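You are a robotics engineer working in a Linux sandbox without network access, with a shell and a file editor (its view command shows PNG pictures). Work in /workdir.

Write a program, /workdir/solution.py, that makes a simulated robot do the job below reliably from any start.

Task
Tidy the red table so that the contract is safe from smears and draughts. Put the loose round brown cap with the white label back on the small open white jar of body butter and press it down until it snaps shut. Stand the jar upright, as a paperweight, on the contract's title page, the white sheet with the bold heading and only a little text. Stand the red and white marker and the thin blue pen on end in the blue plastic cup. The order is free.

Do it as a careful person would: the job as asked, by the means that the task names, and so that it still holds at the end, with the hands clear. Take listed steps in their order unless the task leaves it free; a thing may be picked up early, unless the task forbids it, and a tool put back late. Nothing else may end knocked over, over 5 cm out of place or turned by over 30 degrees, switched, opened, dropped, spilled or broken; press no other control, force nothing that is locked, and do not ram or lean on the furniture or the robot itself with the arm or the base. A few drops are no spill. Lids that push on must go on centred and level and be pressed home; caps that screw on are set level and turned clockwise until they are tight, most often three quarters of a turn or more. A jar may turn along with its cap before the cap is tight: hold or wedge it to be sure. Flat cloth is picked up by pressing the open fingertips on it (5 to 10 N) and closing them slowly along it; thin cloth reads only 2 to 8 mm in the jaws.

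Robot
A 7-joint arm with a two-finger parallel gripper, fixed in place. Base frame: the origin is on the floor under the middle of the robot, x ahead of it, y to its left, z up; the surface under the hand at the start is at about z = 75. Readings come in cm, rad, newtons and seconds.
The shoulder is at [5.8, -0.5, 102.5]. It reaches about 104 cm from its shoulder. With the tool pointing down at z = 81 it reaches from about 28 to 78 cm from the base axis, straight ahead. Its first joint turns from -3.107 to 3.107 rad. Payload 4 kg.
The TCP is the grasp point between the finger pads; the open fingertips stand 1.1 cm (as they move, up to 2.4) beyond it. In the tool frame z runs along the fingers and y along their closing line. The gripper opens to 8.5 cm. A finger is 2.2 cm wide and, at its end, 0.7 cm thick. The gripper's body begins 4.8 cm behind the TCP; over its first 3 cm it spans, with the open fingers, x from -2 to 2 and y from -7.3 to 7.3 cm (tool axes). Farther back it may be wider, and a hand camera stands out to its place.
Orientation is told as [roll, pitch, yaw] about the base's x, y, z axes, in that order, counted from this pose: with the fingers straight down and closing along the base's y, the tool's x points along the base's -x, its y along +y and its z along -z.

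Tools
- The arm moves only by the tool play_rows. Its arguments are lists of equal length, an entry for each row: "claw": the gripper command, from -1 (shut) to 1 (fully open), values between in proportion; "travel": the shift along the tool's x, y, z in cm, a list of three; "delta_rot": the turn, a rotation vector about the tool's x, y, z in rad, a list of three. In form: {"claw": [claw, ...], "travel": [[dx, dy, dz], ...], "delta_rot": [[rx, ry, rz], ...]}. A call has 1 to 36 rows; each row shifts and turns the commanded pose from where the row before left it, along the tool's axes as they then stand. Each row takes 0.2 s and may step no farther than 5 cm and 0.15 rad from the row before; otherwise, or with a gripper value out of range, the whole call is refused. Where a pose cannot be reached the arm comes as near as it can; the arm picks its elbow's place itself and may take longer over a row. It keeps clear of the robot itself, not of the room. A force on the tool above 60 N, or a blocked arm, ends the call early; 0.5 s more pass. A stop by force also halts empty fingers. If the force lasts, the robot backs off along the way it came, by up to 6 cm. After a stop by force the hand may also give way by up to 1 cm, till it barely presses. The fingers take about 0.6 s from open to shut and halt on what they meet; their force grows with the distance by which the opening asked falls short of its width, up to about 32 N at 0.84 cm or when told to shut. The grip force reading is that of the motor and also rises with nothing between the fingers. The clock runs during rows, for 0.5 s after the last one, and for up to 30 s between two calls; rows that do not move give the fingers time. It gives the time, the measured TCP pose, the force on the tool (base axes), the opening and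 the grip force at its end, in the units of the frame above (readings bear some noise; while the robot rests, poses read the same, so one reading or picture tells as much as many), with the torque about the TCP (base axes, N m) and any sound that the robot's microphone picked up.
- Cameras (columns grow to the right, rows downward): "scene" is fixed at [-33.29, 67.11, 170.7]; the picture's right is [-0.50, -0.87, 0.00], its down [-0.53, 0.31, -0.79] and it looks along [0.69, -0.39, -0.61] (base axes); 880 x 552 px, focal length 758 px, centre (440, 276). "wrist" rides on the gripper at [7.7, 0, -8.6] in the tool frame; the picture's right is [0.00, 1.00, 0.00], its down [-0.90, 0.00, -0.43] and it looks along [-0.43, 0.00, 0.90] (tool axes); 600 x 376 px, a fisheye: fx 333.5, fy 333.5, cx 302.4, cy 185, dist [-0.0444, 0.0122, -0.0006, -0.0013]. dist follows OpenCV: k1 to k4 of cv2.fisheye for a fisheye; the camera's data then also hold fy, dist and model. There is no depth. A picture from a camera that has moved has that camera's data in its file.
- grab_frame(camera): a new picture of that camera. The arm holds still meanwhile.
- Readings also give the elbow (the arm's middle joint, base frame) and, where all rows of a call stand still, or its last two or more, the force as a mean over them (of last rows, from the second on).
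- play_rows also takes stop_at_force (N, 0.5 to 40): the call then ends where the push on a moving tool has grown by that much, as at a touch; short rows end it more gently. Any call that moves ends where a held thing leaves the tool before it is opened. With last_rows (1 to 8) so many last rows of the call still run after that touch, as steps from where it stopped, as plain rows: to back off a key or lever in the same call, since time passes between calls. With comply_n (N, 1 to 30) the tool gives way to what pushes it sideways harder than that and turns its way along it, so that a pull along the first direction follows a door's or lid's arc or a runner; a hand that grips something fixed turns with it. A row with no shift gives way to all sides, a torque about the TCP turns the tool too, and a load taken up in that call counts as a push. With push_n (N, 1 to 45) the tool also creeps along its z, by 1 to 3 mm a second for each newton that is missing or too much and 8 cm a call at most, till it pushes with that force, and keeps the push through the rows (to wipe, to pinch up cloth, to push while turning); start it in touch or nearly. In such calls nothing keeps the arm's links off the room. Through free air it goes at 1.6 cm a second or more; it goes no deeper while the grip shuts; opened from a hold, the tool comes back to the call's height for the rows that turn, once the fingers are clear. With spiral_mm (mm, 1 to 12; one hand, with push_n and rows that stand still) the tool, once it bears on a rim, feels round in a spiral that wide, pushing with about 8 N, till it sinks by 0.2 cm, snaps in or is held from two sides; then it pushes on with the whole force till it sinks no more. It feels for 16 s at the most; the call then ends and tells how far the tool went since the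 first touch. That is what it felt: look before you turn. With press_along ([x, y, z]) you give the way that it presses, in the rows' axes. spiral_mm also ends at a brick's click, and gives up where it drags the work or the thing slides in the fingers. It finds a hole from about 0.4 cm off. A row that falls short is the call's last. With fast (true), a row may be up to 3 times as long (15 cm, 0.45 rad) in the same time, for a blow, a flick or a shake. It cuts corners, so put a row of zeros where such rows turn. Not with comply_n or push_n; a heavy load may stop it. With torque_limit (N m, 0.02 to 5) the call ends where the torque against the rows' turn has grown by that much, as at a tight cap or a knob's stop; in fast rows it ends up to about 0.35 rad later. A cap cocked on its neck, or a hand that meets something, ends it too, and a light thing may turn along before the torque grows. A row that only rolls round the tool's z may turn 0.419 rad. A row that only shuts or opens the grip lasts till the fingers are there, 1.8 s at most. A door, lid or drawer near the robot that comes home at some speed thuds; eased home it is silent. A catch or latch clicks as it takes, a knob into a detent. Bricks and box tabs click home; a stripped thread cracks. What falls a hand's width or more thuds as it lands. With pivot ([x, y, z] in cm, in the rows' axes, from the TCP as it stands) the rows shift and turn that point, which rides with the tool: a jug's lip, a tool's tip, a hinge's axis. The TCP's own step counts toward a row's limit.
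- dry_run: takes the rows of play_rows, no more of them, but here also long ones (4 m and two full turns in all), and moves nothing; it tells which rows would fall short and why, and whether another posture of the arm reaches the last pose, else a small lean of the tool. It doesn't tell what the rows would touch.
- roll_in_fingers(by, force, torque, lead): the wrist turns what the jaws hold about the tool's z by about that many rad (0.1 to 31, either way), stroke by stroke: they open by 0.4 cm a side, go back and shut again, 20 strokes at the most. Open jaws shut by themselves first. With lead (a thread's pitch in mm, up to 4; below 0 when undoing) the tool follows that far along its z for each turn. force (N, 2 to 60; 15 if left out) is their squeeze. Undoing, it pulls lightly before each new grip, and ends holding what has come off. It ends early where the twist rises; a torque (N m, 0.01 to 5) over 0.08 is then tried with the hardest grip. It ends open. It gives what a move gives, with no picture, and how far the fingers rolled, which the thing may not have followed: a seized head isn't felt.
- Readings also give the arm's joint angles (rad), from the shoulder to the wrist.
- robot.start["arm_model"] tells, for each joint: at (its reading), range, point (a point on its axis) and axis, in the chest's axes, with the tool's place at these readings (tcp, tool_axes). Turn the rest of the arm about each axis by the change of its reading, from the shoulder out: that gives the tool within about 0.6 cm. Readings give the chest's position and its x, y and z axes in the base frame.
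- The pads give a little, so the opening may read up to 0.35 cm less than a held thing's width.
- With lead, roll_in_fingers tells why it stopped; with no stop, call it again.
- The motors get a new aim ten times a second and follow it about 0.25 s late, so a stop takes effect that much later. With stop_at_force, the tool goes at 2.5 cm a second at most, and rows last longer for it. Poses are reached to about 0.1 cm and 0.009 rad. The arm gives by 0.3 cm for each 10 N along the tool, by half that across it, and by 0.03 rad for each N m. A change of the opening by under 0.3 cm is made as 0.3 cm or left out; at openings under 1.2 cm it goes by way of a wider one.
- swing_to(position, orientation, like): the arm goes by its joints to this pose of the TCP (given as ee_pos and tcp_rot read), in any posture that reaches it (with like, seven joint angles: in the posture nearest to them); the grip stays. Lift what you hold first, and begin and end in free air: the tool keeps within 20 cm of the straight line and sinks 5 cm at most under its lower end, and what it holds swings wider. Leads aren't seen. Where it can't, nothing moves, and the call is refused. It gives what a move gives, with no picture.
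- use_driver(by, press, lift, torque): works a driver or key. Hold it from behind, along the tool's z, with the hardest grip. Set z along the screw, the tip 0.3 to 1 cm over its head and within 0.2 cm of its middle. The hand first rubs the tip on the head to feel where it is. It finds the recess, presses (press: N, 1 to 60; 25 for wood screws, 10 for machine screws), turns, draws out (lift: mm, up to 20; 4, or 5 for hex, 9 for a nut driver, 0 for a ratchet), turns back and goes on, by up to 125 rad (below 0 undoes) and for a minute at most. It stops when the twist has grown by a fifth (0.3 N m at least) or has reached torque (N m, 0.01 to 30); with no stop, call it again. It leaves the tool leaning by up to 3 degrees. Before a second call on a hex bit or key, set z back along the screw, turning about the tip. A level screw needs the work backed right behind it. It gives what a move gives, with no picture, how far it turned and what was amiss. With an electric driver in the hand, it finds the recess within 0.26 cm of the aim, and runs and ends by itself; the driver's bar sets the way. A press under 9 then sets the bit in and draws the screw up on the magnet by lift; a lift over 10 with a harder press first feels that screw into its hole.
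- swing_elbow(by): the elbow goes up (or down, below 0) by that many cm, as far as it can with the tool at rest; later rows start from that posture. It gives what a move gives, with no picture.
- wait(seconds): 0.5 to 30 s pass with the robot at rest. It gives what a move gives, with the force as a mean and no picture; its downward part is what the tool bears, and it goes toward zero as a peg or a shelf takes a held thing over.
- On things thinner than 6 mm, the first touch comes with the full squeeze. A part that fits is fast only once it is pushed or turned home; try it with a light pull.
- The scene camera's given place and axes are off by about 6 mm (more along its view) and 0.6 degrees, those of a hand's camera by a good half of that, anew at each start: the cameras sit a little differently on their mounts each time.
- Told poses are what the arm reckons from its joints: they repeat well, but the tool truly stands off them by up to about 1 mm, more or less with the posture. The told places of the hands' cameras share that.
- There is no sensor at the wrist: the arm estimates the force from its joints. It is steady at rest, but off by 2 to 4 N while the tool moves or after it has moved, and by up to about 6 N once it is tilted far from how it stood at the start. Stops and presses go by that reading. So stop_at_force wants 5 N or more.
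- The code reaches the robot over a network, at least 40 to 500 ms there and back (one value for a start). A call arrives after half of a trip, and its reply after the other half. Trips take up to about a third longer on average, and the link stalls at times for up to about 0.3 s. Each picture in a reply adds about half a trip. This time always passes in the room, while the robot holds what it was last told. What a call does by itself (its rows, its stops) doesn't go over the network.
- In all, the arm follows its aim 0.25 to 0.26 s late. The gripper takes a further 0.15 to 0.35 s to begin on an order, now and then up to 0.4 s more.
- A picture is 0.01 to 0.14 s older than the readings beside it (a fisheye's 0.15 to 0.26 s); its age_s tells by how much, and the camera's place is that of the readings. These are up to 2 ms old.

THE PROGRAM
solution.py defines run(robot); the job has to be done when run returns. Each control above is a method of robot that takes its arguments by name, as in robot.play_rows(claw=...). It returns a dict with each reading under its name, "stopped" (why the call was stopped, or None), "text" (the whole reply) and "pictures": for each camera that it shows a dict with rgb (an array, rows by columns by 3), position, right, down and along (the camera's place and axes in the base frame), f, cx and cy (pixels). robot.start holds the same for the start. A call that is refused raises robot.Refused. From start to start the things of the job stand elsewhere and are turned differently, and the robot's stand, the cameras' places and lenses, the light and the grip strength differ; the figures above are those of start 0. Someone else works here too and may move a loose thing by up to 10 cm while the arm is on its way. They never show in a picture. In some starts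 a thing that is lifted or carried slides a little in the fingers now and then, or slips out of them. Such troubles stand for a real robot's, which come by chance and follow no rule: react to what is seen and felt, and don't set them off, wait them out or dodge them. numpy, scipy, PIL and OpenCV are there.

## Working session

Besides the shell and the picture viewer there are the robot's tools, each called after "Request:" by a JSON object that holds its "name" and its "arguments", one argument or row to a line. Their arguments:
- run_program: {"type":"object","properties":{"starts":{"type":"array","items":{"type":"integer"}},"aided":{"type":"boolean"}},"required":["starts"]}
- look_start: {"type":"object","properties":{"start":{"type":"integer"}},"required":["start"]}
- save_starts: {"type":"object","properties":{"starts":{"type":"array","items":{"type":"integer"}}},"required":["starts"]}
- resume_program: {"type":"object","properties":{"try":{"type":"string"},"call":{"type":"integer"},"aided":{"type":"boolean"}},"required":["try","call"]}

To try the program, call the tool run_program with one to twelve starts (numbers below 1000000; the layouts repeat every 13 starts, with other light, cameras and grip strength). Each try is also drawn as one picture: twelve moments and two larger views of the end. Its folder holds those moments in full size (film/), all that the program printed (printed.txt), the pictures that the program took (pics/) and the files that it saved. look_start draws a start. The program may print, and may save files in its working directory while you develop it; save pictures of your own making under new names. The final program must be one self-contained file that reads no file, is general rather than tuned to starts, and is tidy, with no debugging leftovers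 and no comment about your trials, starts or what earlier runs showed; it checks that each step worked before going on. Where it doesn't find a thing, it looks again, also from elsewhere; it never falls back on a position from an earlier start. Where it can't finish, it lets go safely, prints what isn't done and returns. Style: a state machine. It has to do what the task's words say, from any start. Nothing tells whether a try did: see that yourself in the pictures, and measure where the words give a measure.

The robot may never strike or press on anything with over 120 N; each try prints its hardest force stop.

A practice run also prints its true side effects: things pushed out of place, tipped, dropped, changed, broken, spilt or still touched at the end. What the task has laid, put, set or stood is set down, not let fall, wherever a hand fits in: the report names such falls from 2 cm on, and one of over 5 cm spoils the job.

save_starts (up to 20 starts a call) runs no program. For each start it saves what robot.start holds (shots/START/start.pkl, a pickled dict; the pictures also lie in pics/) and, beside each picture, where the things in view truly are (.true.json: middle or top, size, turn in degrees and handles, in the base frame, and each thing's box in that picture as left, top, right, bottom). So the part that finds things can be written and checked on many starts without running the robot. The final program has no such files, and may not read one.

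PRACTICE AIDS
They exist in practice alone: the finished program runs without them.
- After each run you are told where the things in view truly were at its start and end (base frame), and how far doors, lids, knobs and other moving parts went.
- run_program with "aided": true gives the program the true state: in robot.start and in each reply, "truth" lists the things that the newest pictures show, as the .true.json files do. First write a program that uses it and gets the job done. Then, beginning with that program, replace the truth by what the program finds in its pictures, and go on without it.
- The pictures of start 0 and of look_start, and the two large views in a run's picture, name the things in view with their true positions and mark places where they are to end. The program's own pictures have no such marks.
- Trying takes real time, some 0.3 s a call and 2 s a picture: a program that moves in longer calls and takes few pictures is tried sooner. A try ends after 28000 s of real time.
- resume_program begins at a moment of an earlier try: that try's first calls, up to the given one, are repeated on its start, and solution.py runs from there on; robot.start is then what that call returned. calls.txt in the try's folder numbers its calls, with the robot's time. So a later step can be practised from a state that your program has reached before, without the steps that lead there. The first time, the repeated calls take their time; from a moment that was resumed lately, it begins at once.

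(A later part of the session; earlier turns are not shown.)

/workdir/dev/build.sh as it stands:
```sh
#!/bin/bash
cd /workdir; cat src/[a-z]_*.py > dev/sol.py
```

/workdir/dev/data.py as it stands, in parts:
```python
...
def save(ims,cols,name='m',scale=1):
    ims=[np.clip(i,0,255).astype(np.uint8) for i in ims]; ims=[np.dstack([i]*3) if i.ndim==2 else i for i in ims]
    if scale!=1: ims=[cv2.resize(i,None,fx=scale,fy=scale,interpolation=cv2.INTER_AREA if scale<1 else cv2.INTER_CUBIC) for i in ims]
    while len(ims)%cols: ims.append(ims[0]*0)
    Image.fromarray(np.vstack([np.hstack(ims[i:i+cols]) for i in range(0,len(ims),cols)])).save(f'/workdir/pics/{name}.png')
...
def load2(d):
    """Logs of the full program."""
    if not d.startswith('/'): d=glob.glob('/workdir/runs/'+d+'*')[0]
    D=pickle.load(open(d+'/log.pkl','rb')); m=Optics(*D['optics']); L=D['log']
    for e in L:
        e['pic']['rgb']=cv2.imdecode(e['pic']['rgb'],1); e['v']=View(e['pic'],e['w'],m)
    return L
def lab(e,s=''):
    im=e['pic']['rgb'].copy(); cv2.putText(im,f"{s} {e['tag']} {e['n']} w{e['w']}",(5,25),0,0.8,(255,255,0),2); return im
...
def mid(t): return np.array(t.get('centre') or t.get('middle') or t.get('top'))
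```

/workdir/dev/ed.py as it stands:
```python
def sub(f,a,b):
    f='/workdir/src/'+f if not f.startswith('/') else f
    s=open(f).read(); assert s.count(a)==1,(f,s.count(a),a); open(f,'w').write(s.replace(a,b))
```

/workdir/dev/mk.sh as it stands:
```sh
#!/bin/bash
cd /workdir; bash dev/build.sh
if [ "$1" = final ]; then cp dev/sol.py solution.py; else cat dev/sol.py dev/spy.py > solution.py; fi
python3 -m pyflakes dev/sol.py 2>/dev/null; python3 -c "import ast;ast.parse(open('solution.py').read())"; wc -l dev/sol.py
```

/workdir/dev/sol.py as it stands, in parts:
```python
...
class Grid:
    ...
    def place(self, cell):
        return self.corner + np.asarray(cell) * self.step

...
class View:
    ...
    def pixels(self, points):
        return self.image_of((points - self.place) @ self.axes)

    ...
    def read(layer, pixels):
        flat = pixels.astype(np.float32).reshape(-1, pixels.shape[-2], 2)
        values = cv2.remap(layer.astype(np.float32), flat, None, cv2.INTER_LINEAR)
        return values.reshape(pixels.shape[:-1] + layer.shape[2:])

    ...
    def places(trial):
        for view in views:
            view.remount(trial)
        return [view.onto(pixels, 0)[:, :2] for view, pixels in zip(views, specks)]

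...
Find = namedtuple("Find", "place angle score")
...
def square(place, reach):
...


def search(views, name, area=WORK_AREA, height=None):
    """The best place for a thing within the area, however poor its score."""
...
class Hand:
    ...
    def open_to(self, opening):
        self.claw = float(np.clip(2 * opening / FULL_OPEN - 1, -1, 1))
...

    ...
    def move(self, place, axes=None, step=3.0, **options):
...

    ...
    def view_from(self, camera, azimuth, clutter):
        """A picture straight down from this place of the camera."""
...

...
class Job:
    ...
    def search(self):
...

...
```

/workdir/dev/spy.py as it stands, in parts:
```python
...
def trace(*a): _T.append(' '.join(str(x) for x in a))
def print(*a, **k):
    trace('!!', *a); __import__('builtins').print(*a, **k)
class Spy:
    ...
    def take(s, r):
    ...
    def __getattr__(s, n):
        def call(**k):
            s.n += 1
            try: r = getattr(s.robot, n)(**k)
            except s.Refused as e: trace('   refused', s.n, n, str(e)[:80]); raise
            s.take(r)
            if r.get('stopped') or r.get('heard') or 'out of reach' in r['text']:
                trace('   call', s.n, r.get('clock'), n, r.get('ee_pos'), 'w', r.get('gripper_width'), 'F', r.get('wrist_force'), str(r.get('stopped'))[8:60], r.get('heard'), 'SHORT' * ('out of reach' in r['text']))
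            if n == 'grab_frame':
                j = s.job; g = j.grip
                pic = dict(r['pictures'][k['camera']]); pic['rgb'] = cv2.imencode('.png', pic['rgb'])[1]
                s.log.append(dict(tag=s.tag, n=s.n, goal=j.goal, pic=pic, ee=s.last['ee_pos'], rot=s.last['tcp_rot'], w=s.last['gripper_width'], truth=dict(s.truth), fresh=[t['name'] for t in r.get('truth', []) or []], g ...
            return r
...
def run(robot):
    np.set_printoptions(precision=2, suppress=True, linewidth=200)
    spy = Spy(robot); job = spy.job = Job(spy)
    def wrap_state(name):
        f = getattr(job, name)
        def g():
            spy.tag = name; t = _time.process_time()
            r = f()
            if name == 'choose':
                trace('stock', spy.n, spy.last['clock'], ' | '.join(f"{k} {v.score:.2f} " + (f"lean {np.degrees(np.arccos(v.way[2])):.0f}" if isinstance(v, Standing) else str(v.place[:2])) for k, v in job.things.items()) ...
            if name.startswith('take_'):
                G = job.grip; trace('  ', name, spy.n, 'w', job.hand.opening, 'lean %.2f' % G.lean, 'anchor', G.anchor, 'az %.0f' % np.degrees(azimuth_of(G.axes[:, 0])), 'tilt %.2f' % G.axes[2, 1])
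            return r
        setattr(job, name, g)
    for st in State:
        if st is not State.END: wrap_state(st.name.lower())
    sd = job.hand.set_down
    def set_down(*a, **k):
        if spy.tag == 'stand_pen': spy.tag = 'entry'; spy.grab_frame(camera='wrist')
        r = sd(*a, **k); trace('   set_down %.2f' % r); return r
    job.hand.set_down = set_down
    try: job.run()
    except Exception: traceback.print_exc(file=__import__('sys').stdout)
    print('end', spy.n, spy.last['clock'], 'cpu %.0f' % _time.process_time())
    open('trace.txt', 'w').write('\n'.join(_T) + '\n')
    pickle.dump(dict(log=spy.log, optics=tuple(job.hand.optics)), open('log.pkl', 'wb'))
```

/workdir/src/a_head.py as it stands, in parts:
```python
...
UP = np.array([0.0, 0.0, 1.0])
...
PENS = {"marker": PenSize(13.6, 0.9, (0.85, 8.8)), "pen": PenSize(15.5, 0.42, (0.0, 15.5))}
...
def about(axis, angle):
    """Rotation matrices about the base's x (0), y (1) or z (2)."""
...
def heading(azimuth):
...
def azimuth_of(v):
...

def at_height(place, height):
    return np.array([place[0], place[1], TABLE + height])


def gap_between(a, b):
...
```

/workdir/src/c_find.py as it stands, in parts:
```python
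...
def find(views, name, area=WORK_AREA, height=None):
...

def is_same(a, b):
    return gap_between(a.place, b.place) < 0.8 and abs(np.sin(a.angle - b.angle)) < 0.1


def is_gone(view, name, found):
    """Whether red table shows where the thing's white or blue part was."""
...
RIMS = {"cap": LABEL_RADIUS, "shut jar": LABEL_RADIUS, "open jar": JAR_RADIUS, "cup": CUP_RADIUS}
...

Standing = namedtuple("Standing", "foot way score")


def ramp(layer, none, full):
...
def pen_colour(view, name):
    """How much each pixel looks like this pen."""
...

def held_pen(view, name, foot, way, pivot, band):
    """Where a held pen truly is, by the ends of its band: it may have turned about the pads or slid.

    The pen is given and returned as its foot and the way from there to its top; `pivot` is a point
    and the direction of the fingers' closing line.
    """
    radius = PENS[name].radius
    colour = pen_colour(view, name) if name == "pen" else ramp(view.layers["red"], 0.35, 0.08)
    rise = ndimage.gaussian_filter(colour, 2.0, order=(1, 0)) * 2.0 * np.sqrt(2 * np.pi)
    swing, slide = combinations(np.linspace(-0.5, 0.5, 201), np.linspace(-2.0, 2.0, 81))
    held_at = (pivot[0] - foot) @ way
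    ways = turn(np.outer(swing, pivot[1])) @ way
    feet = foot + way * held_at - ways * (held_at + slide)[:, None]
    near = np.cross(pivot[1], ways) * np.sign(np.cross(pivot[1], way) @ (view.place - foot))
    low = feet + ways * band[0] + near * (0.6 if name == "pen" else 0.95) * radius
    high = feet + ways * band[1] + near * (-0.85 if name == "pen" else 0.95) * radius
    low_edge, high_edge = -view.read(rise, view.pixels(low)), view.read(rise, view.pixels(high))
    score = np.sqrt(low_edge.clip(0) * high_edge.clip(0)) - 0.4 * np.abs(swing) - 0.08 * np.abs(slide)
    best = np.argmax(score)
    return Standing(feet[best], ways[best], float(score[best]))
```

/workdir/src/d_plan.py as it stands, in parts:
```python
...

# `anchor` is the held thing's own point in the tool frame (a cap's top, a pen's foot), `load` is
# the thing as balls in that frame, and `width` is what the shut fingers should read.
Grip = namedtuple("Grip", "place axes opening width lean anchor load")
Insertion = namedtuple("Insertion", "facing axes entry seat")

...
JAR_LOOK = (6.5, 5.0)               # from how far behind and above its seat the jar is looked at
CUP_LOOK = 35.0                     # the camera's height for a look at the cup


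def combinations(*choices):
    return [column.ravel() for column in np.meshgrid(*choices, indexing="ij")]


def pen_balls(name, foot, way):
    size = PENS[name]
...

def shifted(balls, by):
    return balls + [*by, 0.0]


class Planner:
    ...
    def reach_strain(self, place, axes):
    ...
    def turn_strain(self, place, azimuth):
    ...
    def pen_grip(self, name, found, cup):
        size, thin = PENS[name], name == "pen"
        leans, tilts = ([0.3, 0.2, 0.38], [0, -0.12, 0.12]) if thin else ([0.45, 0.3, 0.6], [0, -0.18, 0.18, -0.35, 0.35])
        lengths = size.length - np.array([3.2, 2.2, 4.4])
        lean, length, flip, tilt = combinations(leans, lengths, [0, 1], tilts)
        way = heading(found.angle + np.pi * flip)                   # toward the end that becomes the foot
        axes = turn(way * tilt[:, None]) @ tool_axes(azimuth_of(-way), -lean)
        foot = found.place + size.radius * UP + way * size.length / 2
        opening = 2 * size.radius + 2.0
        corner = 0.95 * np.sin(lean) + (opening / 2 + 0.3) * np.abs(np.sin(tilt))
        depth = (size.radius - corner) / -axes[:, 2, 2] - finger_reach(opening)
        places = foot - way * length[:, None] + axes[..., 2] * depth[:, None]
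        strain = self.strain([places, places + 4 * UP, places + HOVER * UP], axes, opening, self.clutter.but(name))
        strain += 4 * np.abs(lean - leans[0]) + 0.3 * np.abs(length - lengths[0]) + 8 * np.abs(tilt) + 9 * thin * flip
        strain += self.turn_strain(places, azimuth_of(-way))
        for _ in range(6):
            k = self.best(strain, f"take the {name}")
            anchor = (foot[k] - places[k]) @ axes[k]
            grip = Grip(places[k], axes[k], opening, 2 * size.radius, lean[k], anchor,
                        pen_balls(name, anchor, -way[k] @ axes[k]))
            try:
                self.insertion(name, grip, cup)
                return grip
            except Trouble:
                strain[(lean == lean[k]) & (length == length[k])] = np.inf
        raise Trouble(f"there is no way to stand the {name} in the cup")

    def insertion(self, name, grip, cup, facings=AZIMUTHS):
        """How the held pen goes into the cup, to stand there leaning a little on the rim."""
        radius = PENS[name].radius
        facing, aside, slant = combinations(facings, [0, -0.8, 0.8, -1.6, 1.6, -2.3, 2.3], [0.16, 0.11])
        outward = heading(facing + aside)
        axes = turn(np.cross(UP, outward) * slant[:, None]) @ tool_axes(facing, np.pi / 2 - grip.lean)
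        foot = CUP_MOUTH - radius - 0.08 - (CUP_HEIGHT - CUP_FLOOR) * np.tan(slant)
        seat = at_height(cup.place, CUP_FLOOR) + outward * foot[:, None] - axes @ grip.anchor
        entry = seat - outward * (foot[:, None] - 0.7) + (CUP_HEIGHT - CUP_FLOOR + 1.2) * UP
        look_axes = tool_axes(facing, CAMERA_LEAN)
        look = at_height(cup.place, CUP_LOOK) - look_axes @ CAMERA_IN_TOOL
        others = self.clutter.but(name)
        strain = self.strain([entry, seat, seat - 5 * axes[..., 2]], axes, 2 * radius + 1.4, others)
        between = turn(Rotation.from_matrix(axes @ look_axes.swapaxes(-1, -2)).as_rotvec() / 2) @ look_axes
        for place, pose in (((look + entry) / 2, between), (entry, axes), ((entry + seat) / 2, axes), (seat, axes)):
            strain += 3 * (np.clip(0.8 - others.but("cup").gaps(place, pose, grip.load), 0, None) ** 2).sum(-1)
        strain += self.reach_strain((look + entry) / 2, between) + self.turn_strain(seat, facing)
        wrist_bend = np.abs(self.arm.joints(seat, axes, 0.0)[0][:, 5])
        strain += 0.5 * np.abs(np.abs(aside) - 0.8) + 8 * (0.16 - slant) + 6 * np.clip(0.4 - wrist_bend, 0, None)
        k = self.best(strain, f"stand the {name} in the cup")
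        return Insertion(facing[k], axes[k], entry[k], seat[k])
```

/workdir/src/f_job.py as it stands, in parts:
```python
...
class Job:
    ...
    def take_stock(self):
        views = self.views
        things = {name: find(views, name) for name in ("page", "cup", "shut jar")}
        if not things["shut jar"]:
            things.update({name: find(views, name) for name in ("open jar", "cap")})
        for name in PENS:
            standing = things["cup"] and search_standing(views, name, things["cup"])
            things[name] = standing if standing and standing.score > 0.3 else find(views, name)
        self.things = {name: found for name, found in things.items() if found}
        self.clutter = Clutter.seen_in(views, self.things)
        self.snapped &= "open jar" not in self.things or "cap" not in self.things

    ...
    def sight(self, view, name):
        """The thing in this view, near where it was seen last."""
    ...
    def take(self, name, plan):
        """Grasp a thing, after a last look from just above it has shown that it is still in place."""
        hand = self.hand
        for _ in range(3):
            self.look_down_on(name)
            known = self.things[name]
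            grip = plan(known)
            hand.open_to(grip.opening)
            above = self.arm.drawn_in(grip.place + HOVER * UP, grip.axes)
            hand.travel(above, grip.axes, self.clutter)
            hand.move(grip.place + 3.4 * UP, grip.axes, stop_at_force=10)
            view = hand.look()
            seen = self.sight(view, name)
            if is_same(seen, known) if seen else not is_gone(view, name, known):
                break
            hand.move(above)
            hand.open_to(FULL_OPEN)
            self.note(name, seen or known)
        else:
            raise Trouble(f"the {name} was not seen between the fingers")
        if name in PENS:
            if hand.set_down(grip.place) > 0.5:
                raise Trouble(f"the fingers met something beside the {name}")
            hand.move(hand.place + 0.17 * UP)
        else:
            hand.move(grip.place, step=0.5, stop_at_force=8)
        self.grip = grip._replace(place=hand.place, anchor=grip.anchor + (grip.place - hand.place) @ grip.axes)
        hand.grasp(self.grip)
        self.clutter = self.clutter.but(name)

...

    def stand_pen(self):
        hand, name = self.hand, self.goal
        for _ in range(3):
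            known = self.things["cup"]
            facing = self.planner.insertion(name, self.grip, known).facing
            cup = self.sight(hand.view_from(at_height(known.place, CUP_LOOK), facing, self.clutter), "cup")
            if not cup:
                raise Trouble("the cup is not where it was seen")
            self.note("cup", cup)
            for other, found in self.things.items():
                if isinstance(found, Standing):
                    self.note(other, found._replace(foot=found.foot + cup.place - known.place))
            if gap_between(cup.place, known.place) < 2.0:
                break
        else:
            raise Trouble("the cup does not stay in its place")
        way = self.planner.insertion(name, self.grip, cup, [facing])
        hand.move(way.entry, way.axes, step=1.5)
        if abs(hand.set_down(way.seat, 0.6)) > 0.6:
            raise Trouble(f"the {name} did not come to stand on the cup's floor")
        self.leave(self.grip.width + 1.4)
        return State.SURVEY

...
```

```bash
cd /workdir/dev; python3 - <<'EOF'
from ed import sub
sub('d_plan.py','''# `anchor` is the held thing's own point in the tool frame (a cap's top, a pen's foot), `load` is
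# the thing as balls in that frame, and `width` is what the shut fingers should read.
Grip = namedtuple("Grip", "place axes opening width lean anchor load")''','''# `anchor` is the held thing's own point in the tool frame (a cap's top, a pen's foot), `load` is
# the thing as balls in that frame, and `width` is what the shut fingers should read.  A pen's
# `band` is counted from its foot.
Grip = namedtuple("Grip", "place axes opening width lean anchor load band", defaults=[None])''')
sub('d_plan.py','''CUP_LOOK = 35.0                     # the camera's height for a look at the cup''','''CUP_LOOK = (8.0, 35.0)              # from how far behind and how high the cup is looked at''')
sub('d_plan.py','''def shifted(balls, by):
    return balls + [*by, 0.0]
''','''def cup_camera(cup, facing):
    return at_height(cup.place, CUP_LOOK[1]) - CUP_LOOK[0] * heading(facing)
''')
sub('d_plan.py','''look = at_height(cup.place, CUP_LOOK) - look_axes''','''look = cup_camera(cup, facing) - look_axes''')
sub('d_plan.py','''        leans, tilts = ([0.3, 0.2, 0.38], [0, -0.12, 0.12]) if thin else ([0.45, 0.3, 0.6], [0, -0.18, 0.18, -0.35, 0.35])
''','''        leans = [0.3, 0.2, 0.38] if thin else [0.3, 0.2, 0.45]
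        tilts = [0, -0.1, 0.1] if thin else [0, -0.15, 0.15, -0.3, 0.3]
''')
sub('d_plan.py','''8 * np.abs(tilt) + 9 * thin * flip''','''10 * np.abs(tilt)
        strain += flip * (9 if thin else 3)                         # the heavy cap, with its clip, is better down''')
sub('d_plan.py','''            grip = Grip(places[k], axes[k], opening, 2 * size.radius, lean[k], anchor,
                        pen_balls(name, anchor, -way[k] @ axes[k]))''','''            band = size.band if flip[k] else size.length - np.flip(size.band)
            grip = Grip(places[k], axes[k], opening, 2 * size.radius, lean[k], anchor,
                        pen_balls(name, anchor, -way[k] @ axes[k]), band)''')
sub('d_plan.py','''        strain += self.reach_strain((look + entry) / 2, between) + self.turn_strain(seat, facing)
''','''        strain += self.reach_strain(look, look_axes) + self.reach_strain((look + entry) / 2, between)
        strain += self.turn_strain(seat, facing)
''')
# held_pen in the tool frame
s=open('../src/c_find.py').read(); s=s[:s.index('def held_pen')]
s+='''def held_pen(view, name, place, axes, grip):
    """Where a held pen is in the tool frame, by the ends of its band: it may have swung or slid."""
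    radius, thin = PENS[name].radius, name == "pen"
    colour = pen_colour(view, name) if thin else ramp(view.layers["red"], 0.35, 0.08)
    rise = 5 * ndimage.gaussian_filter(colour, 2.0, order=(1, 0))
    swing, slide = combinations(np.linspace(-0.5, 0.5, 201), np.linspace(-2.0, 2.0, 81))
    ways, _, far = np.moveaxis(about(1, grip.lean + swing), -1, 0)
    held_at = -grip.anchor[0] / np.cos(grip.lean)
    feet = grip.anchor + held_at * about(1, grip.lean)[:, 0] - ways * (held_at + slide)[:, None]
    ends = [feet + ways * along + far * radius * side for along, side in zip(grip.band, (-0.6, 0.85) if thin else (-1, -1))]
    low, high = (view.read(rise, view.pixels(place + end @ axes.T)) for end in ends)
    score = np.sqrt((-low).clip(0) * high.clip(0)) - 0.4 * np.abs(swing) - 0.08 * np.abs(slide)
    best = np.argmax(score)
    return Standing(feet[best], ways[best], float(score[best]))
'''
open('../src/c_find.py','w').write(s)
sub('d_plan.py','''def combinations(*choices):
    return [column.ravel() for column in np.meshgrid(*choices, indexing="ij")]


''','')
sub('a_head.py','''def at_height(''','''def combinations(*choices):
    return [column.ravel() for column in np.meshgrid(*choices, indexing="ij")]


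def at_height(''')
sub('c_find.py','''def is_same(a, b):
    return gap_between(a.place, b.place) < 0.8 and abs(np.sin(a.angle - b.angle)) < 0.1


''','')
sub('f_job.py','''            seen = self.sight(view, name)
            if is_same(seen, known) if seen else not is_gone(view, name, known):
                break
''','''            seen = name in RIMS and self.sight(view, name)
            if gap_between(seen.place, known.place) < 0.6 if seen else not is_gone(view, name, known):
                break
''')
sub('f_job.py','''            hand.move(hand.place + 0.17 * UP)
        else:
            hand.move(grip.place, step=0.5, stop_at_force=8)
        self.grip = grip._replace(place=hand.place, anchor=grip.anchor + (grip.place - hand.place) @ grip.axes)
''','''            hand.move(hand.place + 0.15 * UP)
            if abs(grip.axes[2, 1]) > 0.05:                 # tilted fingers get deeper when they are nearly shut
                hand.open_to(grip.width + 0.55)
                hand.set_down(hand.place - 0.4 * UP, 0.4)
                hand.move(hand.place + 0.06 * UP)
        else:
            hand.move(grip.place, step=0.5, stop_at_force=8)
        self.grip = grip._replace(place=hand.place, anchor=grip.anchor + (grip.place - hand.place) @ grip.axes * [1, 0, 1])
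''')
sub('f_job.py','''            cup = self.sight(hand.view_from(at_height(known.place, CUP_LOOK), facing, self.clutter), "cup")
            if not cup:
''','''            view = hand.view_from(cup_camera(known, facing), facing, self.clutter)
            self.follow_pen(view)
            cup = self.sight(view, "cup")
            if not cup:
''')
sub('f_job.py','''    def stand_pen(self):
''','''    def follow_pen(self, view):
        """Allow for a pen that has shifted in the fingers."""
        held = held_pen(view, self.goal, self.hand.place, self.hand.axes, self.grip)
        if held.score > 0.45 and np.linalg.norm(held.foot - self.grip.anchor) > 0.6:
            self.hand.load = pen_balls(self.goal, held.foot, held.way)
            self.grip = self.grip._replace(anchor=held.foot, lean=-np.arcsin(held.way[2]), load=self.hand.load)

    def stand_pen(self):
''')
sub('f_job.py','''standing if standing and standing.score > 0.3 else find(views, name)''','''standing if standing and standing.score > STANDING_SURE else find(views, name)''')
sub('c_find.py','''Standing = namedtuple("Standing", "foot way score")
''','''Standing = namedtuple("Standing", "foot way score")
STANDING_SURE = 0.6
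''')
sub('/workdir/dev/spy.py','''            s.take(r)
''','''            s.take(r)
            if 'ee_pos' in r: _R.append(f"      {s.n} {n} {r['ee_pos']} {r['tcp_rot']} w{r['gripper_width']} g{r['grasp_force']} F{r['wrist_force']} {'travel' in k and np.sum(k['travel'], 0)} {r['text'][-90:] if r.get('stopped') else ''}")
''')
sub('/workdir/dev/spy.py','''    trace('!!', *a);''','''    if ':' in str(a[0]) and 'Not' not in str(a[0]): trace('\\n'.join(_R[-3:]))
    trace('!!', *a);''')
sub('/workdir/dev/spy.py','''_T = []''','''_T = []; _R = []''')
sub('/workdir/dev/spy.py','''            if name.startswith('take_'):
                G = job.grip; print''' .replace('print','trace'),'''            if False:
                G = job.grip; trace''')
sub('/workdir/dev/spy.py','''    sd = job.hand.set_down
''','''    gr = job.hand.grasp
    def grasp(G):
        try: gr(G)
        finally: trace('  grasp', spy.n, job.goal, 'w', job.hand.opening, 'g', spy.last['grasp_force'], 'z %.2f' % G.place[2], 'lean %.2f' % G.lean, 'anchor', G.anchor, 'az %.0f' % np.degrees(azimuth_of(G.axes[:, 0])), 'tilt %.2f' % G.axes[2, 1], '' if G.band is None else 'capdown' * (G.band[0] != PENS[job.goal].band[0] or (job.goal == 'pen' and isinstance(G.band, np.ndarray))))
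    job.hand.grasp = grasp
    fp = job.follow_pen
    def follow_pen(v):
        a = job.grip; h = held_pen(v, job.goal, job.hand.place, job.hand.axes, a); fp(v); trace('   held %.2f' % h.score, h.foot - a.anchor, 'USED' * (a is not job.grip))
    job.follow_pen = follow_pen
    sd = job.hand.set_down
''')
EOF
cat > tr.sh <<'EOF'
#!/bin/bash
for d in "$@"; do echo == $d; sed 's/page [^|]*| //; s/play_rows//; s/in row//; s/[0-9]*: the force on the tool changed.*None/touch/' /workdir/runs/$d/trace.txt | grep -v "touch $" | cut -c1-200; done
EOF
bash mk.sh; python3 t_plan.py | grep -v "cap lean" | cut -c1-130 | grep marker
```

```text
1347 dev/sol.py
  marker lean0.3 g10.4 tilt0.00 capdown1 az104 gap1.0 room0.50 -> az-13 gap2.4 room0.50 psi46 pengap2.2 q[ 0.57  0.88 -0.    1.96 
  marker lean0.3 g10.4 tilt0.00 capdown0 az79 gap2.4 room0.47 -> az-30 gap2.4 room0.50 psi46 pengap9.4 q[ 0.5   0.9   0.    1.88 -
  marker lean0.3 g10.4 tilt0.30 capdown1 az77 gap1.5 room0.50 -> az-11 gap2.6 room0.50 psi-46 pengap3.9 q[ 0.14  0.96  0.    1.66 
  marker lean0.3 g10.4 tilt0.00 capdown1 az-173 gap2.4 room0.46 -> az28 gap2.4 room0.50 psi-46 pengap3.9 q[-0.45  0.89 -0.    1.92
  marker lean0.3 g9.2 tilt0.00 capdown1 az92 gap1.5 room0.50 -> az-26 gap1.2 room0.46 psi46 pengap10.9 q[ 0.72  0.89 -0.    2.07 -
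  marker lean0.2 g9.2 tilt0.00 capdown1 az-171 gap1.1 room0.42 -> az21 gap1.2 room0.50 psi-46 pengap3.2 q[-0.15  1.    0.    1.89 
  marker lean0.3 g9.2 tilt0.00 capdown1 az29 gap1.3 room0.50 -> az-5 gap1.2 room0.50 psi-46 pengap2.4 q[ 0.21  0.93 -0.    1.9   0
  marker lean0.3 g10.4 tilt0.00 capdown1 az-119 gap2.0 room0.50 -> az-14 gap2.4 room0.50 psi-46 pengap3.2 q[ 0.19  0.92 -0.    1.8
  marker lean0.3 g10.4 tilt0.00 capdown1 az154 gap5.8 room0.50 -> az-9 gap2.4 room0.50 psi-46 pengap1.3 q[ 0.33  0.9   0.    1.89 
  marker lean0.2 g9.2 tilt0.15 capdown1 az66 gap1.0 room0.50 -> az-11 gap1.3 room0.50 psi46 pengap2.1 q[ 0.65  0.99 -0.    1.91 -1
  marker lean0.2 g9.2 tilt-0.30 capdown1 az-19 gap0.5 room0.50 -> az20 gap1.3 room0.47 psi-46 pengap2.4 q[-0.2   0.97  0.    2.06 
  marker lean0.3 g9.2 tilt-0.30 capdown1 az-163 gap0.9 room0.38 -> az-16 gap1.4 room0.50 psi-46 pengap1.6 q[ 0.26  1.04  0.    1.4
  marker lean0.2 g9.2 tilt0.00 capdown1 az-80 gap0.2 room0.50 -> az15 gap1.2 room0.50 psi-46 pengap6.4 q[-0.    0.98 -0.    1.99  
```

Request:
{"name": "run_program", "arguments": {
  "starts": [1,2,4,12],
  "aided": true
}}

```text
start 1: the program ran to its end; ended at 422 s after 224 calls; force stops 0; side effects: none; picture: runs/014_start1/film.png
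truly, at the start (base frame, cm): body butter jar middle [70.0, 19.7, 77.5], turned -165.0 degrees; title contract sheet middle [65.2, 53.5, 75.1], its own corners [[62.9, 35.5, 75.1], [81.4, 45.3, 75.1], [67.5, 71.5, 75.1], [49.0, 61.7, 75.0]], 100% lying open; marker pen middle [72.4, -2.0, 75.9], turned 81.0 degrees; cup blue top [61.7, -0.7, 75.9], turned 6.0 degrees; pen middle [58.8, -12.8, 75.4], turned 14.0 degrees; jar cap middle [52.0, -1.0, 75.5], turned 0.0 degrees; plastic cup middle [61.7, -0.7, 78.8], turned 6.0 degrees; mirror middle [50.8, 36.8, 76.1], turned 22.0 degrees
truly, at the end (base frame, cm): body butter jar middle [65.4, 53.2, 77.5], turned -165.0 degrees; title contract sheet middle [65.2, 53.5, 75.1], its own corners [[62.9, 35.5, 75.1], [81.4, 45.3, 75.1], [67.5, 71.5, 75.1], [49.0, 61.7, 75.0]], 100% lying open; marker pen middle [62.6, -1.7, 82.6], turned -165.0 degrees; cup blue top [61.7, -0.7, 75.9], turned 6.0 degrees; pen middle [63.6, 1.5, 83.6], turned -133.0 degrees; plastic cup middle [61.7, -0.7, 78.8], turned 6.0 degrees
truly, parts that move: roll wrapper turntable turns from 0 (shut) to 360 (open) degrees: 0 at the start, 0 to 0 on the way, 0 at the end
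PRESS_CAP: the arm fell short of a pose
TAKE_PEN: the thing slipped out of the fingers
end 224 422.2 cpu 49

start 2: the program ran to its end; ended at 216 s after 115 calls; force stops 0; side effects: marker table is still touched; picture: runs/014_start2/film.png
truly, at the start (base frame, cm): body butter jar middle [58.8, 6.7, 77.5], turned -154.0 degrees; title contract sheet middle [65.2, 48.5, 75.1], its own corners [[62.9, 30.5, 75.1], [81.4, 40.3, 75.1], [67.5, 66.5, 75.1], [49.0, 56.7, 75.0]], 100% lying open; marker pen middle [75.6, -6.0, 75.9], turned -99.0 degrees; cup blue top [82.1, 17.4, 75.9], turned -6.0 degrees; pen middle [56.0, -41.5, 75.4], turned 37.0 degrees; mirror middle [50.8, 31.8, 76.1], turned 22.0 degrees; middle contract sheet middle [65.6, 48.7, 75.1], its own corners [[62.0, 30.9, 75.1], [81.2, 39.4, 75.1], [69.2, 66.5, 75.0], [50.0, 58.0, 75.0]], 100% lying open; last contract sheet middle [66.2, 49.0, 75.0], its own corners [[65.5, 30.8, 75.0], [83.1, 42.3, 75.0], [66.9, 67.2, 75.0], [49.3, 55.7, 75.0]], 100% lying open; jar cap middle [52.0, -6.0, 75.5], turned 0.0 degrees
truly, at the end (base frame, cm): title contract sheet middle [65.2, 48.5, 75.1], its own corners [[62.9, 30.5, 75.1], [81.4, 40.3, 75.1], [67.5, 66.5, 75.1], [49.0, 56.7, 75.0]], 100% lying open; marker pen middle [75.6, -6.0, 75.9], turned -99.0 degrees; cup blue top [82.1, 17.4, 75.9], turned -6.0 degrees; pen middle [56.0, -41.5, 75.4], turned 37.0 degrees; wrapped toilet roll middle [88.0, 0.0, 79.9], turned -15.0 degrees; plastic cup middle [82.1, 17.4, 78.8], turned -6.0 degrees; plain toilet roll middle [75.0, -24.0, 79.9], turned -150.0 degrees; plain toilet roll middle [87.0, -24.5, 79.9], turned -80.0 degrees; wrapped toilet roll middle [100.0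, 2.0, 79.9], turned -65.0 degrees; wrapped toilet roll middle [100.0, -10.0, 79.9], turned -90.0 degrees; wrapped toilet roll middle [100.0, 14.0, 79.9], turned -40.0 degrees; plain toilet roll middle [100.0, -24.0, 79.9], turned -10.0 degrees; plain toilet roll middle [74.0, -36.0, 79.9], turned 0.0 degrees; tissue strip middle [92.0, 26.5, 75.0], its own corners [[77.2, 21.1, 75.0], [107.2, 22.1, 75.0], [106.8, 31.9, 75.0], [76.8, 30.9, 75.0]], 100% lying open; plain toilet roll middle [86.0, -37.0, 79.9], turned 70.0 degrees; plain toilet roll middle [99.0, -36.0, 79.9], turned 140.0 degrees
Traceback (most recent call last):
  File "solution.py", line 1410, in run
    try: job.run()
         ~~~~~~~^^
  File "solution.py", line 1060, in run
    state = getattr(self, state.name.lower())()
  File "solution.py", line 1387, in g
    r = f()
  File "solution.py", line 1275, in take_pen
    self.take(self.goal, lambda found: self.planner.pen_grip(self.goal, found, self.things["cup"]))
    ~~~~~~~~~^^^^^^^^^^^^^^^^^^^^^^^^^^^^^^^^^^^^^^^^^^^^^^^^^^^^^^^^^^^^^^^^^^^^^^^^^^^^^^^^^^^^^^
  File "solution.py", line 1184, in take
    hand.grasp(self.grip)
    ~~~~~~~~~~^^^^^^^^^^^
  File "solution.py", line 1399, in grasp
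    finally: trace('  grasp', spy.n, job.goal, 'w', job.hand.opening, 'g', spy.last['grasp_force'], 'z %.2f' % G.place[2], 'lean %.2f' % G.lean, 'anchor', G.anchor, 'az %.0f' % np.degrees(azimuth_of(G.axes[:, 0])), 'tilt %.2f' % G.axes[2, 1], '' if G.band is None else 'capdown' * (G.band[0] != PENS[job.goal].band[0] or (job.goal == 'pen' and isinstance(G.band, np.ndarray))))
                                                                                                                                                                                                                                                                             ~~~~~~~~~~^~~~~~~~~~~~~~~~~~~~~~~~~~~~~~~~~~~~~~~~~~~~~~~~~~~~~~~~~~~~~~~~~~~~~~~~~~~~~~~~~~~~~~~~~~~~~~~~~
TypeError: can't multiply sequence by non-int of type 'numpy.bool'
end 115 215.7 cpu 27

start 4: the program ran to its end; ended at 221 s after 113 calls; force stops 0; side effects: marker table is still touched; picture: runs/014_start4/film.png
truly, at the start (base frame, cm): body butter jar middle [66.6, 22.7, 77.5], turned 86.0 degrees; title contract sheet middle [60.2, 58.5, 75.1], its own corners [[57.9, 40.5, 75.1], [76.4, 50.3, 75.1], [62.5, 76.5, 75.1], [44.0, 66.7, 75.0]], 100% lying open; marker pen middle [68.3, 10.0, 75.9], turned -76.0 degrees; cup blue top [57.5, 8.6, 75.9], turned -72.0 degrees; pen middle [41.2, -17.2, 75.4], turned -68.0 degrees; plain toilet roll middle [70.0, -14.0, 79.9], turned -150.0 degrees; plain toilet roll middle [69.0, -26.0, 79.9], turned 0.0 degrees; jar cap middle [47.0, 4.0, 75.5], turned 0.0 degrees; plastic cup middle [57.5, 8.6, 78.8], turned -72.0 degrees; plain toilet roll middle [82.0, -14.5, 79.9], turned -80.0 degrees; plain toilet roll middle [81.0, -27.0, 79.9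], turned 70.0 degrees
truly, at the end (base frame, cm): body butter jar middle [61.0, 58.7, 77.5], turned 145.0 degrees; title contract sheet middle [60.2, 58.5, 75.1], its own corners [[57.9, 40.5, 75.1], [76.4, 50.3, 75.1], [62.5, 76.5, 75.1], [44.0, 66.7, 75.0]], 100% lying open; marker pen middle [68.2, 10.0, 75.9], turned -76.0 degrees; cup blue top [57.5, 8.6, 75.9], turned -72.0 degrees; pen middle [41.2, -17.2, 75.4], turned -68.0 degrees; plastic cup middle [57.5, 8.6, 78.8], turned -72.0 degrees; wrapped toilet roll middle [83.0, 10.0, 79.9], turned -15.0 degrees; plain toilet roll middle [70.0, -14.0, 79.9], turned -150.0 degrees; wrapped toilet roll middle [95.0, 12.0, 79.9], turned -65.0 degrees; wrapped toilet roll middle [95.0, 24.0, 79.9], turned -40.0 degrees; wrapped toilet roll middle [95.0, 0.0, 79.9], turned -90.0 degrees; tissue strip middle [87.0, 36.5, 75.0], its own corners [[72.2, 31.1, 75.0], [102.2, 32.1, 75.0], [101.8, 41.9, 75.0], [71.8, 40.9, 75.0]], 100% lying open; plain toilet roll middle [82.0, -14.5, 79.9], turned -80.0 degrees; mirror middle [45.8, 41.8, 76.1], turned 22.0 degrees; plain toilet roll middle [95.0, -14.0, 79.9], turned -10.0 degrees; plain toilet roll middle [69.0, -26.0, 79.9], turned 0.0 degrees
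truly, parts that move: roll wrapper turntable turns from 0 (shut) to 360 (open) degrees: 0 at the start, 0 to 0 on the way, 0 at the end; roll wrapper crank turns from 0 (shut) to 360 (open) degrees: 0 at the start, 0 to 0 on the way, 0 at the end
PRESS_CAP: the arm fell short of a pose
Traceback (most recent call last):
  File "solution.py", line 1410, in run
    try: job.run()
         ~~~~~~~^^
  File "solution.py", line 1060, in run
    state = getattr(self, state.name.lower())()
  File "solution.py", line 1387, in g
    r = f()
  File "solution.py", line 1275, in take_pen
    self.take(self.goal, lambda found: self.planner.pen_grip(self.goal, found, self.things["cup"]))
    ~~~~~~~~~^^^^^^^^^^^^^^^^^^^^^^^^^^^^^^^^^^^^^^^^^^^^^^^^^^^^^^^^^^^^^^^^^^^^^^^^^^^^^^^^^^^^^^
  File "solution.py", line 1184, in take
    hand.grasp(self.grip)
    ~~~~~~~~~~^^^^^^^^^^^
  File "solution.py", line 1399, in grasp
    finally: trace('  grasp', spy.n, job.goal, 'w', job.hand.opening, 'g', spy.last['grasp_force'], 'z %.2f' % G.place[2], 'lean %.2f' % G.lean, 'anchor', G.anchor, 'az %.0f' % np.degrees(azimuth_of(G.axes[:, 0])), 'tilt %.2f' % G.axes[2, 1], '' if G.band is None else 'capdown' * (G.band[0] != PENS[job.goal].band[0] or (job.goal == 'pen' and isinstance(G.band, np.ndarray))))
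                                                                                                                                                                                                                                                                             ~~~~~~~~~~^~~~~~~~~~~~~~~~~~~~~~~~~~~~~~~~~~~~~~~~~~~~~~~~~~~~~~~~~~~~~~~~~~~~~~~~~~~~~~~~~~~~~~~~~~~~~~~~~
TypeError: can't multiply sequence by non-int of type 'numpy.bool'
end 113 220.9 cpu 30

start 12: the program ran to its end; ended at 273 s after 128 calls; force stops 0; side effects: marker table is still touched; picture: runs/014_start12/film.png
truly, at the start (base frame, cm): body butter jar middle [32.0, 3.0, 77.5], turned -6.0 degrees; title contract sheet middle [55.2, 53.5, 75.1], its own corners [[52.9, 35.5, 75.1], [71.4, 45.3, 75.1], [57.5, 71.5, 75.1], [39.0, 61.7, 75.0]], 100% lying open; marker pen middle [60.2, 0.4, 75.9], turned 97.0 degrees; cup blue top [58.2, 26.4, 75.9], turned 129.0 degrees; pen middle [35.7, -19.3, 75.4], turned -90.0 degrees; plastic cup middle [58.2, 26.4, 78.8], turned 129.0 degrees; mirror middle [40.8, 36.8, 76.1], turned 22.0 degrees; middle contract sheet middle [55.6, 53.7, 75.1], its own corners [[52.0, 35.9, 75.1], [71.2, 44.4, 75.1], [59.2, 71.5, 75.0], [40.0, 63.0, 75.0]], 100% lying open; last contract sheet middle [56.2, 54.0, 75.0], its own corners [[55.5, 35.8, 75.0], [73.1, 47.3, 75.0], [56.9, 72.2, 75.0], [39.3, 60.7, 75.0]], 100% lying open; jar cap middle [42.0, -1.0, 75.5], turned 0.0 degrees; tissue strip middle [82.0, 31.5, 75.0], its own corners [[67.2, 26.1, 75.0], [97.2, 27.1, 75.0], [96.8, 36.9, 75.0], [66.8, 35.9, 75.0]], 100% lying open; wrapped toilet roll middle [78.0, 5.0, 79.9], turned -15.0 degrees
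truly, at the end (base frame, cm): body butter jar middle [55.7, 53.4, 77.5], turned 159.0 degrees; title contract sheet middle [55.2, 53.5, 75.1], its own corners [[52.9, 35.5, 75.1], [71.4, 45.3, 75.1], [57.5, 71.5, 75.1], [39.0, 61.7, 75.0]], 100% lying open; marker pen middle [53.4, 1.5, 76.0], turned 101.0 degrees; cup blue top [58.2, 26.4, 75.9], turned 129.0 degrees; pen middle [35.7, -19.3, 75.4], turned -90.0 degrees; plain toilet roll middle [65.0, -19.0, 79.9], turned -150.0 degrees; wrapped toilet roll middle [78.0, 5.0, 79.9], turned -15.0 degrees; plain toilet roll middle [77.0, -19.5, 79.9], turned -80.0 degrees; plastic cup middle [58.2, 26.4, 78.8], turned 129.0 degrees; plain toilet roll middle [64.0, -31.0, 79.9], turned 0.0 degrees; wrapped toilet roll middle [90.0, -5.0, 79.9], turned -90.0 degrees; plain toilet roll middle [76.0, -32.0, 79.9], turned 70.0 degrees; wrapped toilet roll middle [90.0, 7.0, 79.9], turned -65.0 degrees; plain toilet roll middle [90.0, -19.0, 79.9], turned -10.0 degrees; mirror middle [40.8, 36.8, 76.1], turned 22.0 degrees; wrapped toilet roll middle [90.0, 19.0, 79.9], turned -40.0 degrees
truly, parts that move: roll wrapper turntable turns from 0 (shut) to 360 (open) degrees: 0 at the start, 0 to 0 on the way, 0 at the end
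Traceback (most recent call last):
  File "solution.py", line 1410, in run
    try: job.run()
         ~~~~~~~^^
  File "solution.py", line 1060, in run
    state = getattr(self, state.name.lower())()
  File "solution.py", line 1387, in g
    r = f()
  File "solution.py", line 1275, in take_pen
    self.take(self.goal, lambda found: self.planner.pen_grip(self.goal, found, self.things["cup"]))
    ~~~~~~~~~^^^^^^^^^^^^^^^^^^^^^^^^^^^^^^^^^^^^^^^^^^^^^^^^^^^^^^^^^^^^^^^^^^^^^^^^^^^^^^^^^^^^^^
  File "solution.py", line 1184, in take
    hand.grasp(self.grip)
    ~~~~~~~~~~^^^^^^^^^^^
  File "solution.py", line 1399, in grasp
    finally: trace('  grasp', spy.n, job.goal, 'w', job.hand.opening, 'g', spy.last['grasp_force'], 'z %.2f' % G.place[2], 'lean %.2f' % G.lean, 'anchor', G.anchor, 'az %.0f' % np.degrees(azimuth_of(G.axes[:, 0])), 'tilt %.2f' % G.axes[2, 1], '' if G.band is None else 'capdown' * (G.band[0] != PENS[job.goal].band[0] or (job.goal == 'pen' and isinstance(G.band, np.ndarray))))
                                                                                                                                                                                                                                                                             ~~~~~~~~~~^~~~~~~~~~~~~~~~~~~~~~~~~~~~~~~~~~~~~~~~~~~~~~~~~~~~~~~~~~~~~~~~~~~~~~~~~~~~~~~~~~~~~~~~~~~~~~~~~
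TypeError: can't multiply sequence by non-int of type 'numpy.bool'
end 128 273.4 cpu 30
```

```bash
cd /workdir/dev; python3 - <<'EOF'
from ed import sub
sub('/workdir/dev/spy.py',"""'' if G.band is None else 'capdown' * (G.band[0] != PENS[job.goal].band[0] or (job.goal == 'pen' and isinstance(G.band, np.ndarray))))""","""'capdown' if isinstance(G.band, np.ndarray) else '')""")
sub('/workdir/dev/spy.py',"""traceback.print_exc(file=__import__('sys').stdout)""","""trace(traceback.format_exc()); print('CRASH', traceback.format_exc().splitlines()[-1])""")
EOF
bash mk.sh; bash tr.sh 014_start1 014_start4 014_start12 | grep -v "File\|~~~\|^    [a-z]" | cut -c1-170; bash tr.sh 014_start2 | grep -A2 "grasp [0-9]" | head -4; cat ../runs/014_start12/calls.txt | tail -28 | tr '\n' ' '
```

```text
1347 dev/sol.py
== 014_start1
stock 28 55.1 cup 1.16 [61.61 -0.62] | open jar 1.04 [69.87 19.78] | cap 1.19 [51.92 -0.85] | marker 1.15 [72.18 -1.98] | pen 1.12 [ 58.75 -12.78] -> TAKE_CAP cap
  grasp 37 cap w 7.2 g 35.0 z 76.77 lean 0.00 anchor [-0.02  0.    0.85] az -0 tilt 0.00 
   set_down 0.22
   call 45 101.0  [70.05, 19.73, 81.14] w 7.2 F [-6.3, -2.5, 24.7]  snap 
      47  [70.11, 19.76, 81.14] [-0.002, 0.014, -2.882] w7.59 g0.0 F[0.9, 0.1, 0.3] [0. 0. 0.] 
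      48  [70.11, 19.76, 81.14] [-0.002, 0.014, -2.882] w8.48 g0.0 F[0.8, 0.1, 0.3] [0. 0. 0.] 
      49  [69.88, 19.65, 84.62] [0.002, -0.002, -2.882] w8.48 g0.1 F[-1.0, 0.8, 2.2] [ 0.  0. -5.] 
!! PRESS_CAP: the arm fell short of a pose
stock 70 135.9 cup 1.17 [61.61 -0.62] | shut jar 1.20 [70.08 19.71] | marker 1.15 [72.18 -1.98] | pen 1.13 [ 58.68 -12.78] -> TAKE_JAR jar
  grasp 78 jar w 7.11 g 34.8 z 79.90 lean 0.35 anchor [ 0.18  0.   -0.36] az 45 tilt 0.00 
   set_down 0.17
stock 104 197.4 cup 1.17 [61.68 -0.69] | shut jar 1.21 [65.35 53.22] | marker 1.15 [72.18 -1.98] | pen 1.13 [ 58.68 -12.85] -> TAKE_PEN marker
   set_down 0.08
  grasp 115 marker w 2.04 g 34.3 z 77.64 lean 0.30 anchor [-9.86 -0.    4.87] az 79 tilt 0.00 
      115  [72.89, 1.95, 77.66] [0.002, -0.304, -1.758] w2.04 g34.3 F[-0.3, -0.9, 2.0] [0. 0. 0.] 
      116  [72.86, 1.95, 80.7] [0.004, -0.304, -1.758] w2.04 g35.7 F[0.5, -0.4, 1.1] [-0.9   0.01 -2.86] 
      117  [72.85, 1.94, 86.61] [0.0, -0.304, -1.756] w0.95 g2.9 F[-0.7, -0.5, 1.1] [-1.78  0.02 -5.67] 
!! TAKE_PEN: the thing slipped out of the fingers
stock 138 257.3 cup 1.16 [61.61 -0.62] | shut jar 1.20 [65.28 53.15] | marker 1.15 [72.62 -1.98] | pen 1.13 [ 58.68 -12.85] -> TAKE_PEN marker
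   set_down 0.08
  grasp 149 marker w 1.79 g 35.1 z 77.60 lean 0.30 anchor [-9.9  -0.    4.84] az 78 tilt 0.00 
   held 0.94 [-0.19  0.    0.23] 
   set_down 0.10
stock 180 340.0 cup 1.07 [61.68 -0.62] | shut jar 1.21 [65.28 53.15] | marker 0.97 lean 3 | pen 1.13 [ 58.68 -12.71] -> TAKE_PEN pen
   set_down 0.09
  grasp 190 pen w 0.76 g 34.8 z 77.73 lean 0.30 anchor [-11.71  -0.     6.04] az -167 tilt 0.00 capdown
   held 0.84 [-0.22  0.    0.13] 
   set_down 0.13
stock 224 422.2 cup 1.03 [61.68 -0.62] | shut jar 1.21 [65.28 53.15] | marker 0.97 lean 5 | pen 0.99 lean 9 -> FINISH pen
!! end 224 422.2 cpu 49
== 014_start4
stock 27 52.4 cup 0.98 [57.41  8.75] | open jar 0.81 [66.55 22.94] | cap 0.97 [46.98  4.11] | marker 1.05 [68.44 10.18] | pen 0.98 [ 41.21 -17.19] -> TAKE_CAP cap
  grasp 36 cap w 7.2 g 27.3 z 76.71 lean 0.00 anchor [-0.01  0.    0.79] az -0 tilt 0.00 
   set_down -0.01
   call 44 97.8  [66.84, 22.81, 80.43] w 7.12 F [-4.1, 0.3, 20.5]  snap 
      46  [66.81, 22.8, 80.42] [-0.003, 0.014, -2.88] w7.52 g0.1 F[-2.4, 1.8, 1.5] [0. 0. 0.] 
      47  [66.81, 22.8, 80.42] [-0.003, 0.015, -2.88] w8.52 g0.0 F[-2.5, 1.8, 1.4] [0. 0. 0.] 
      48  [66.53, 22.67, 84.22] [-0.002, 0.003, -2.878] w8.52 g0.1 F[-0.7, 2.0, -2.6] [ 0.  0. -5.] 
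!! PRESS_CAP: the arm fell short of a pose
stock 69 131.6 cup 1.00 [57.55  8.75] | shut jar 0.95 [66.69 22.71] | marker 1.06 [68.44 10.18] | pen 0.98 [ 41.21 -17.28] -> TAKE_JAR jar
  grasp 77 jar w 7.16 g 26.9 z 79.95 lean 0.35 anchor [ 0.12  0.   -0.33] az -15 tilt 0.00 
   set_down 0.05
stock 103 193.8 cup 1.00 [57.55  8.75] | shut jar 0.82 [61.01 58.71] | marker 1.07 [68.51 10.25] | pen 0.98 [ 41.28 -17.19] -> TAKE_PEN marker
   set_down 0.04
!! end 113 220.9 cpu 30
== 014_start12
stock 28 54.3 cup 1.01 [58.15 26.45] | open jar 0.80 [31.98  2.75] | cap 0.85 [41.95 -1.15] | marker 0.98 [60.11  0.21] | pen 0.97 [ 35.51 -17.79] -> TAKE_CAP cap
  grasp 36 cap w 7.21 g 43.5 z 76.73 lean 0.00 anchor [-0.05  0.    0.81] az -0 tilt 0.00 
   set_down -0.01
   call 44 100.5  [32.07, 3.03, 81.07] w 7.21 F [-3.3, -1.9, 23.2]  snap 
stock 67 132.5 cup 0.99 [58.15 26.45] | shut jar 0.91 [32.05  2.84] | marker 0.99 [60.11  0.21] | pen 1.04 [ 35.58 -19.43] -> TAKE_JAR jar
  grasp 75 jar w 7.13 g 44.0 z 79.96 lean 0.35 anchor [ 0.19  0.   -0.29] az -120 tilt 0.00 
   set_down 0.00
stock 102 215.8 cup 0.98 [58.08 26.45] | shut jar 1.06 [55.61 53.31] | marker 1.00 [60.09  0.12] | pen 1.04 [ 35.58 -19.45] -> TAKE_PEN marker
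   set_down 0.06
!! end 128 273.4 cpu 30
  grasp 37 cap w 7.2 g 23.0 z 76.73 lean 0.00 anchor [-0.02  0.    0.81] az -0 tilt 0.00 
   set_down 0.00
   call 45 98.6  [59.02, 6.73, 79.6] w 7.08 F [0.5, -1.1, 13.6]  snap 
--
101 215.8 s swing_to 102 215.9 s grab_frame 103 226.1 s swing_to 104 226.2 s grab_frame 105 228.5 s play_rows 106 232.7 s swing_to 107 235.6 s play_rows 108 235.7 s grab_frame 109 237.0 s play_rows 110 238.6 s play_rows 111 242.8 s swing_to 112 242.9 s grab_frame 113 245.0 s play_rows 114 248.4 s swing_to 115 251.3 s play_rows 116 251.4 s grab_frame 117 252.4 s play_rows 118 254.6 s play_rows 119 258.0 s swing_to 120 258.1 s grab_frame 121 260.1 s play_rows 122 263.7 s swing_to 123 266.5 s play_rows 124 266.6 s grab_frame 125 268.5 s play_rows 126 270.8 s play_rows 127 271.6 s play_rows 128 273.4 s play_rows 
```

```bash
cd /workdir/dev; cat > t1.py <<'EOF'
from data import *
L=load2('/workdir/runs/014_start12'); ims=[]
for e in L:
    if e['tag']=='take_pen':
        t=e['truth']['marker pen']; f=search([e['v']],'marker',square(mid(t),12)); print(e['n'],mid(t),t['yaw'],f.place,np.degrees(f.angle),f.score, is_gone(e['v'],'marker',Find(mid(t),np.radians(t['yaw']),1))); ims.append(lab(e))
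save(ims,3,scale=0.7)
EOF
python3 t1.py
```

```text
104 [60.2  0.4 75.9] 97.0 [60.16  0.22 75.  ] 99.00000000000001 1.093583011068913 False
108 [53.2  1.5 76. ] 99.0 [ 40.2 -11.5  75. ] -6.000000000000001 0.0 False
112 [53.2  1.5 76. ] 99.0 [53.39  0.88 75.  ] 103.5 0.8552527614556121 False
116 [53.2  1.5 76. ] 99.0 [53.11  2.15 75.  ] 99.0 0.9662166280438097 False
120 [53.2  1.5 76. ] 99.0 [53.46  1.32 75.  ] 100.50000000000001 1.1230114649943712 False
124 [53.2  1.5 76. ] 99.0 [53.18  2.22 75.  ] 99.00000000000001 0.9960029786763608 False
```

View /workdir/pics/m.png

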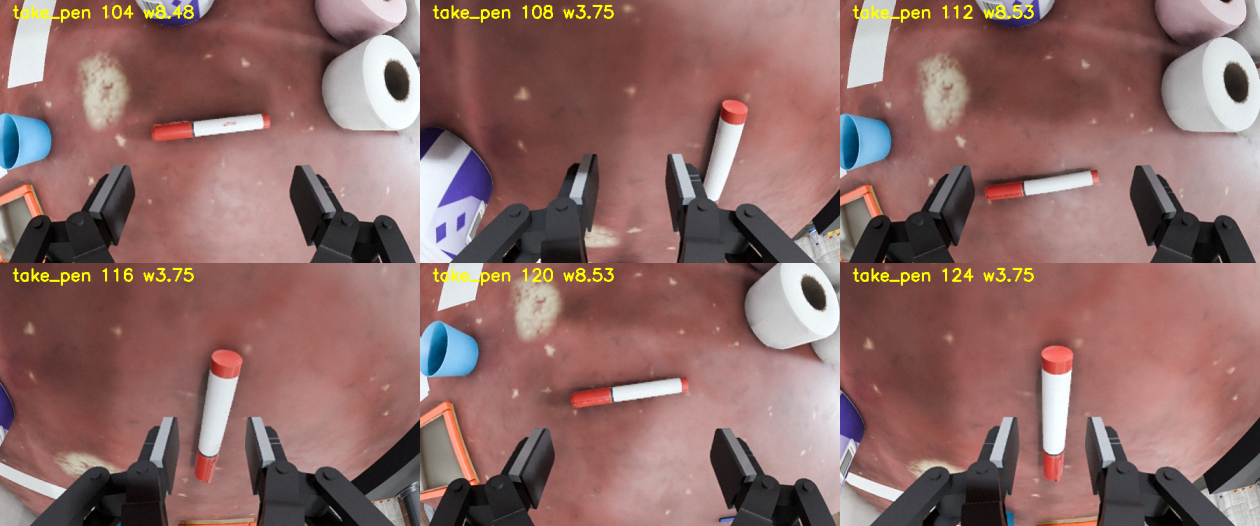

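```bash
cd /workdir; sed -n '41,47p' runs/014_start2/calls.txt; cat > solution.py <<'EOF'
import numpy as np
def run(robot):
    def rows(n, t=(0,0,0), claw=-1, **k):
        r = robot.play_rows(claw=[claw]*n, travel=[list(t)]*n, delta_rot=[[0,0,0]]*n, **k)
        print(k, t, r['ee_pos'], r['wrist_force'], r.get('mean force'), r['gripper_width'], r.get('heard'))
        return r
    for f in (4, 6, 8, 10, 12, 14, 17):
        if rows(5, push_n=f).get('heard'): break
    rows(6, push_n=2)
    rows(3, claw=1)
    rows(5, (0,0,-1), claw=1)
EOF
```

```text
41 90.2 s grab_frame
42 91.5 s play_rows
43 93.8 s play_rows
44 96.4 s play_rows
45 98.6 s play_rows
46 99.4 s play_rows
47 101.7 s play_rows
```

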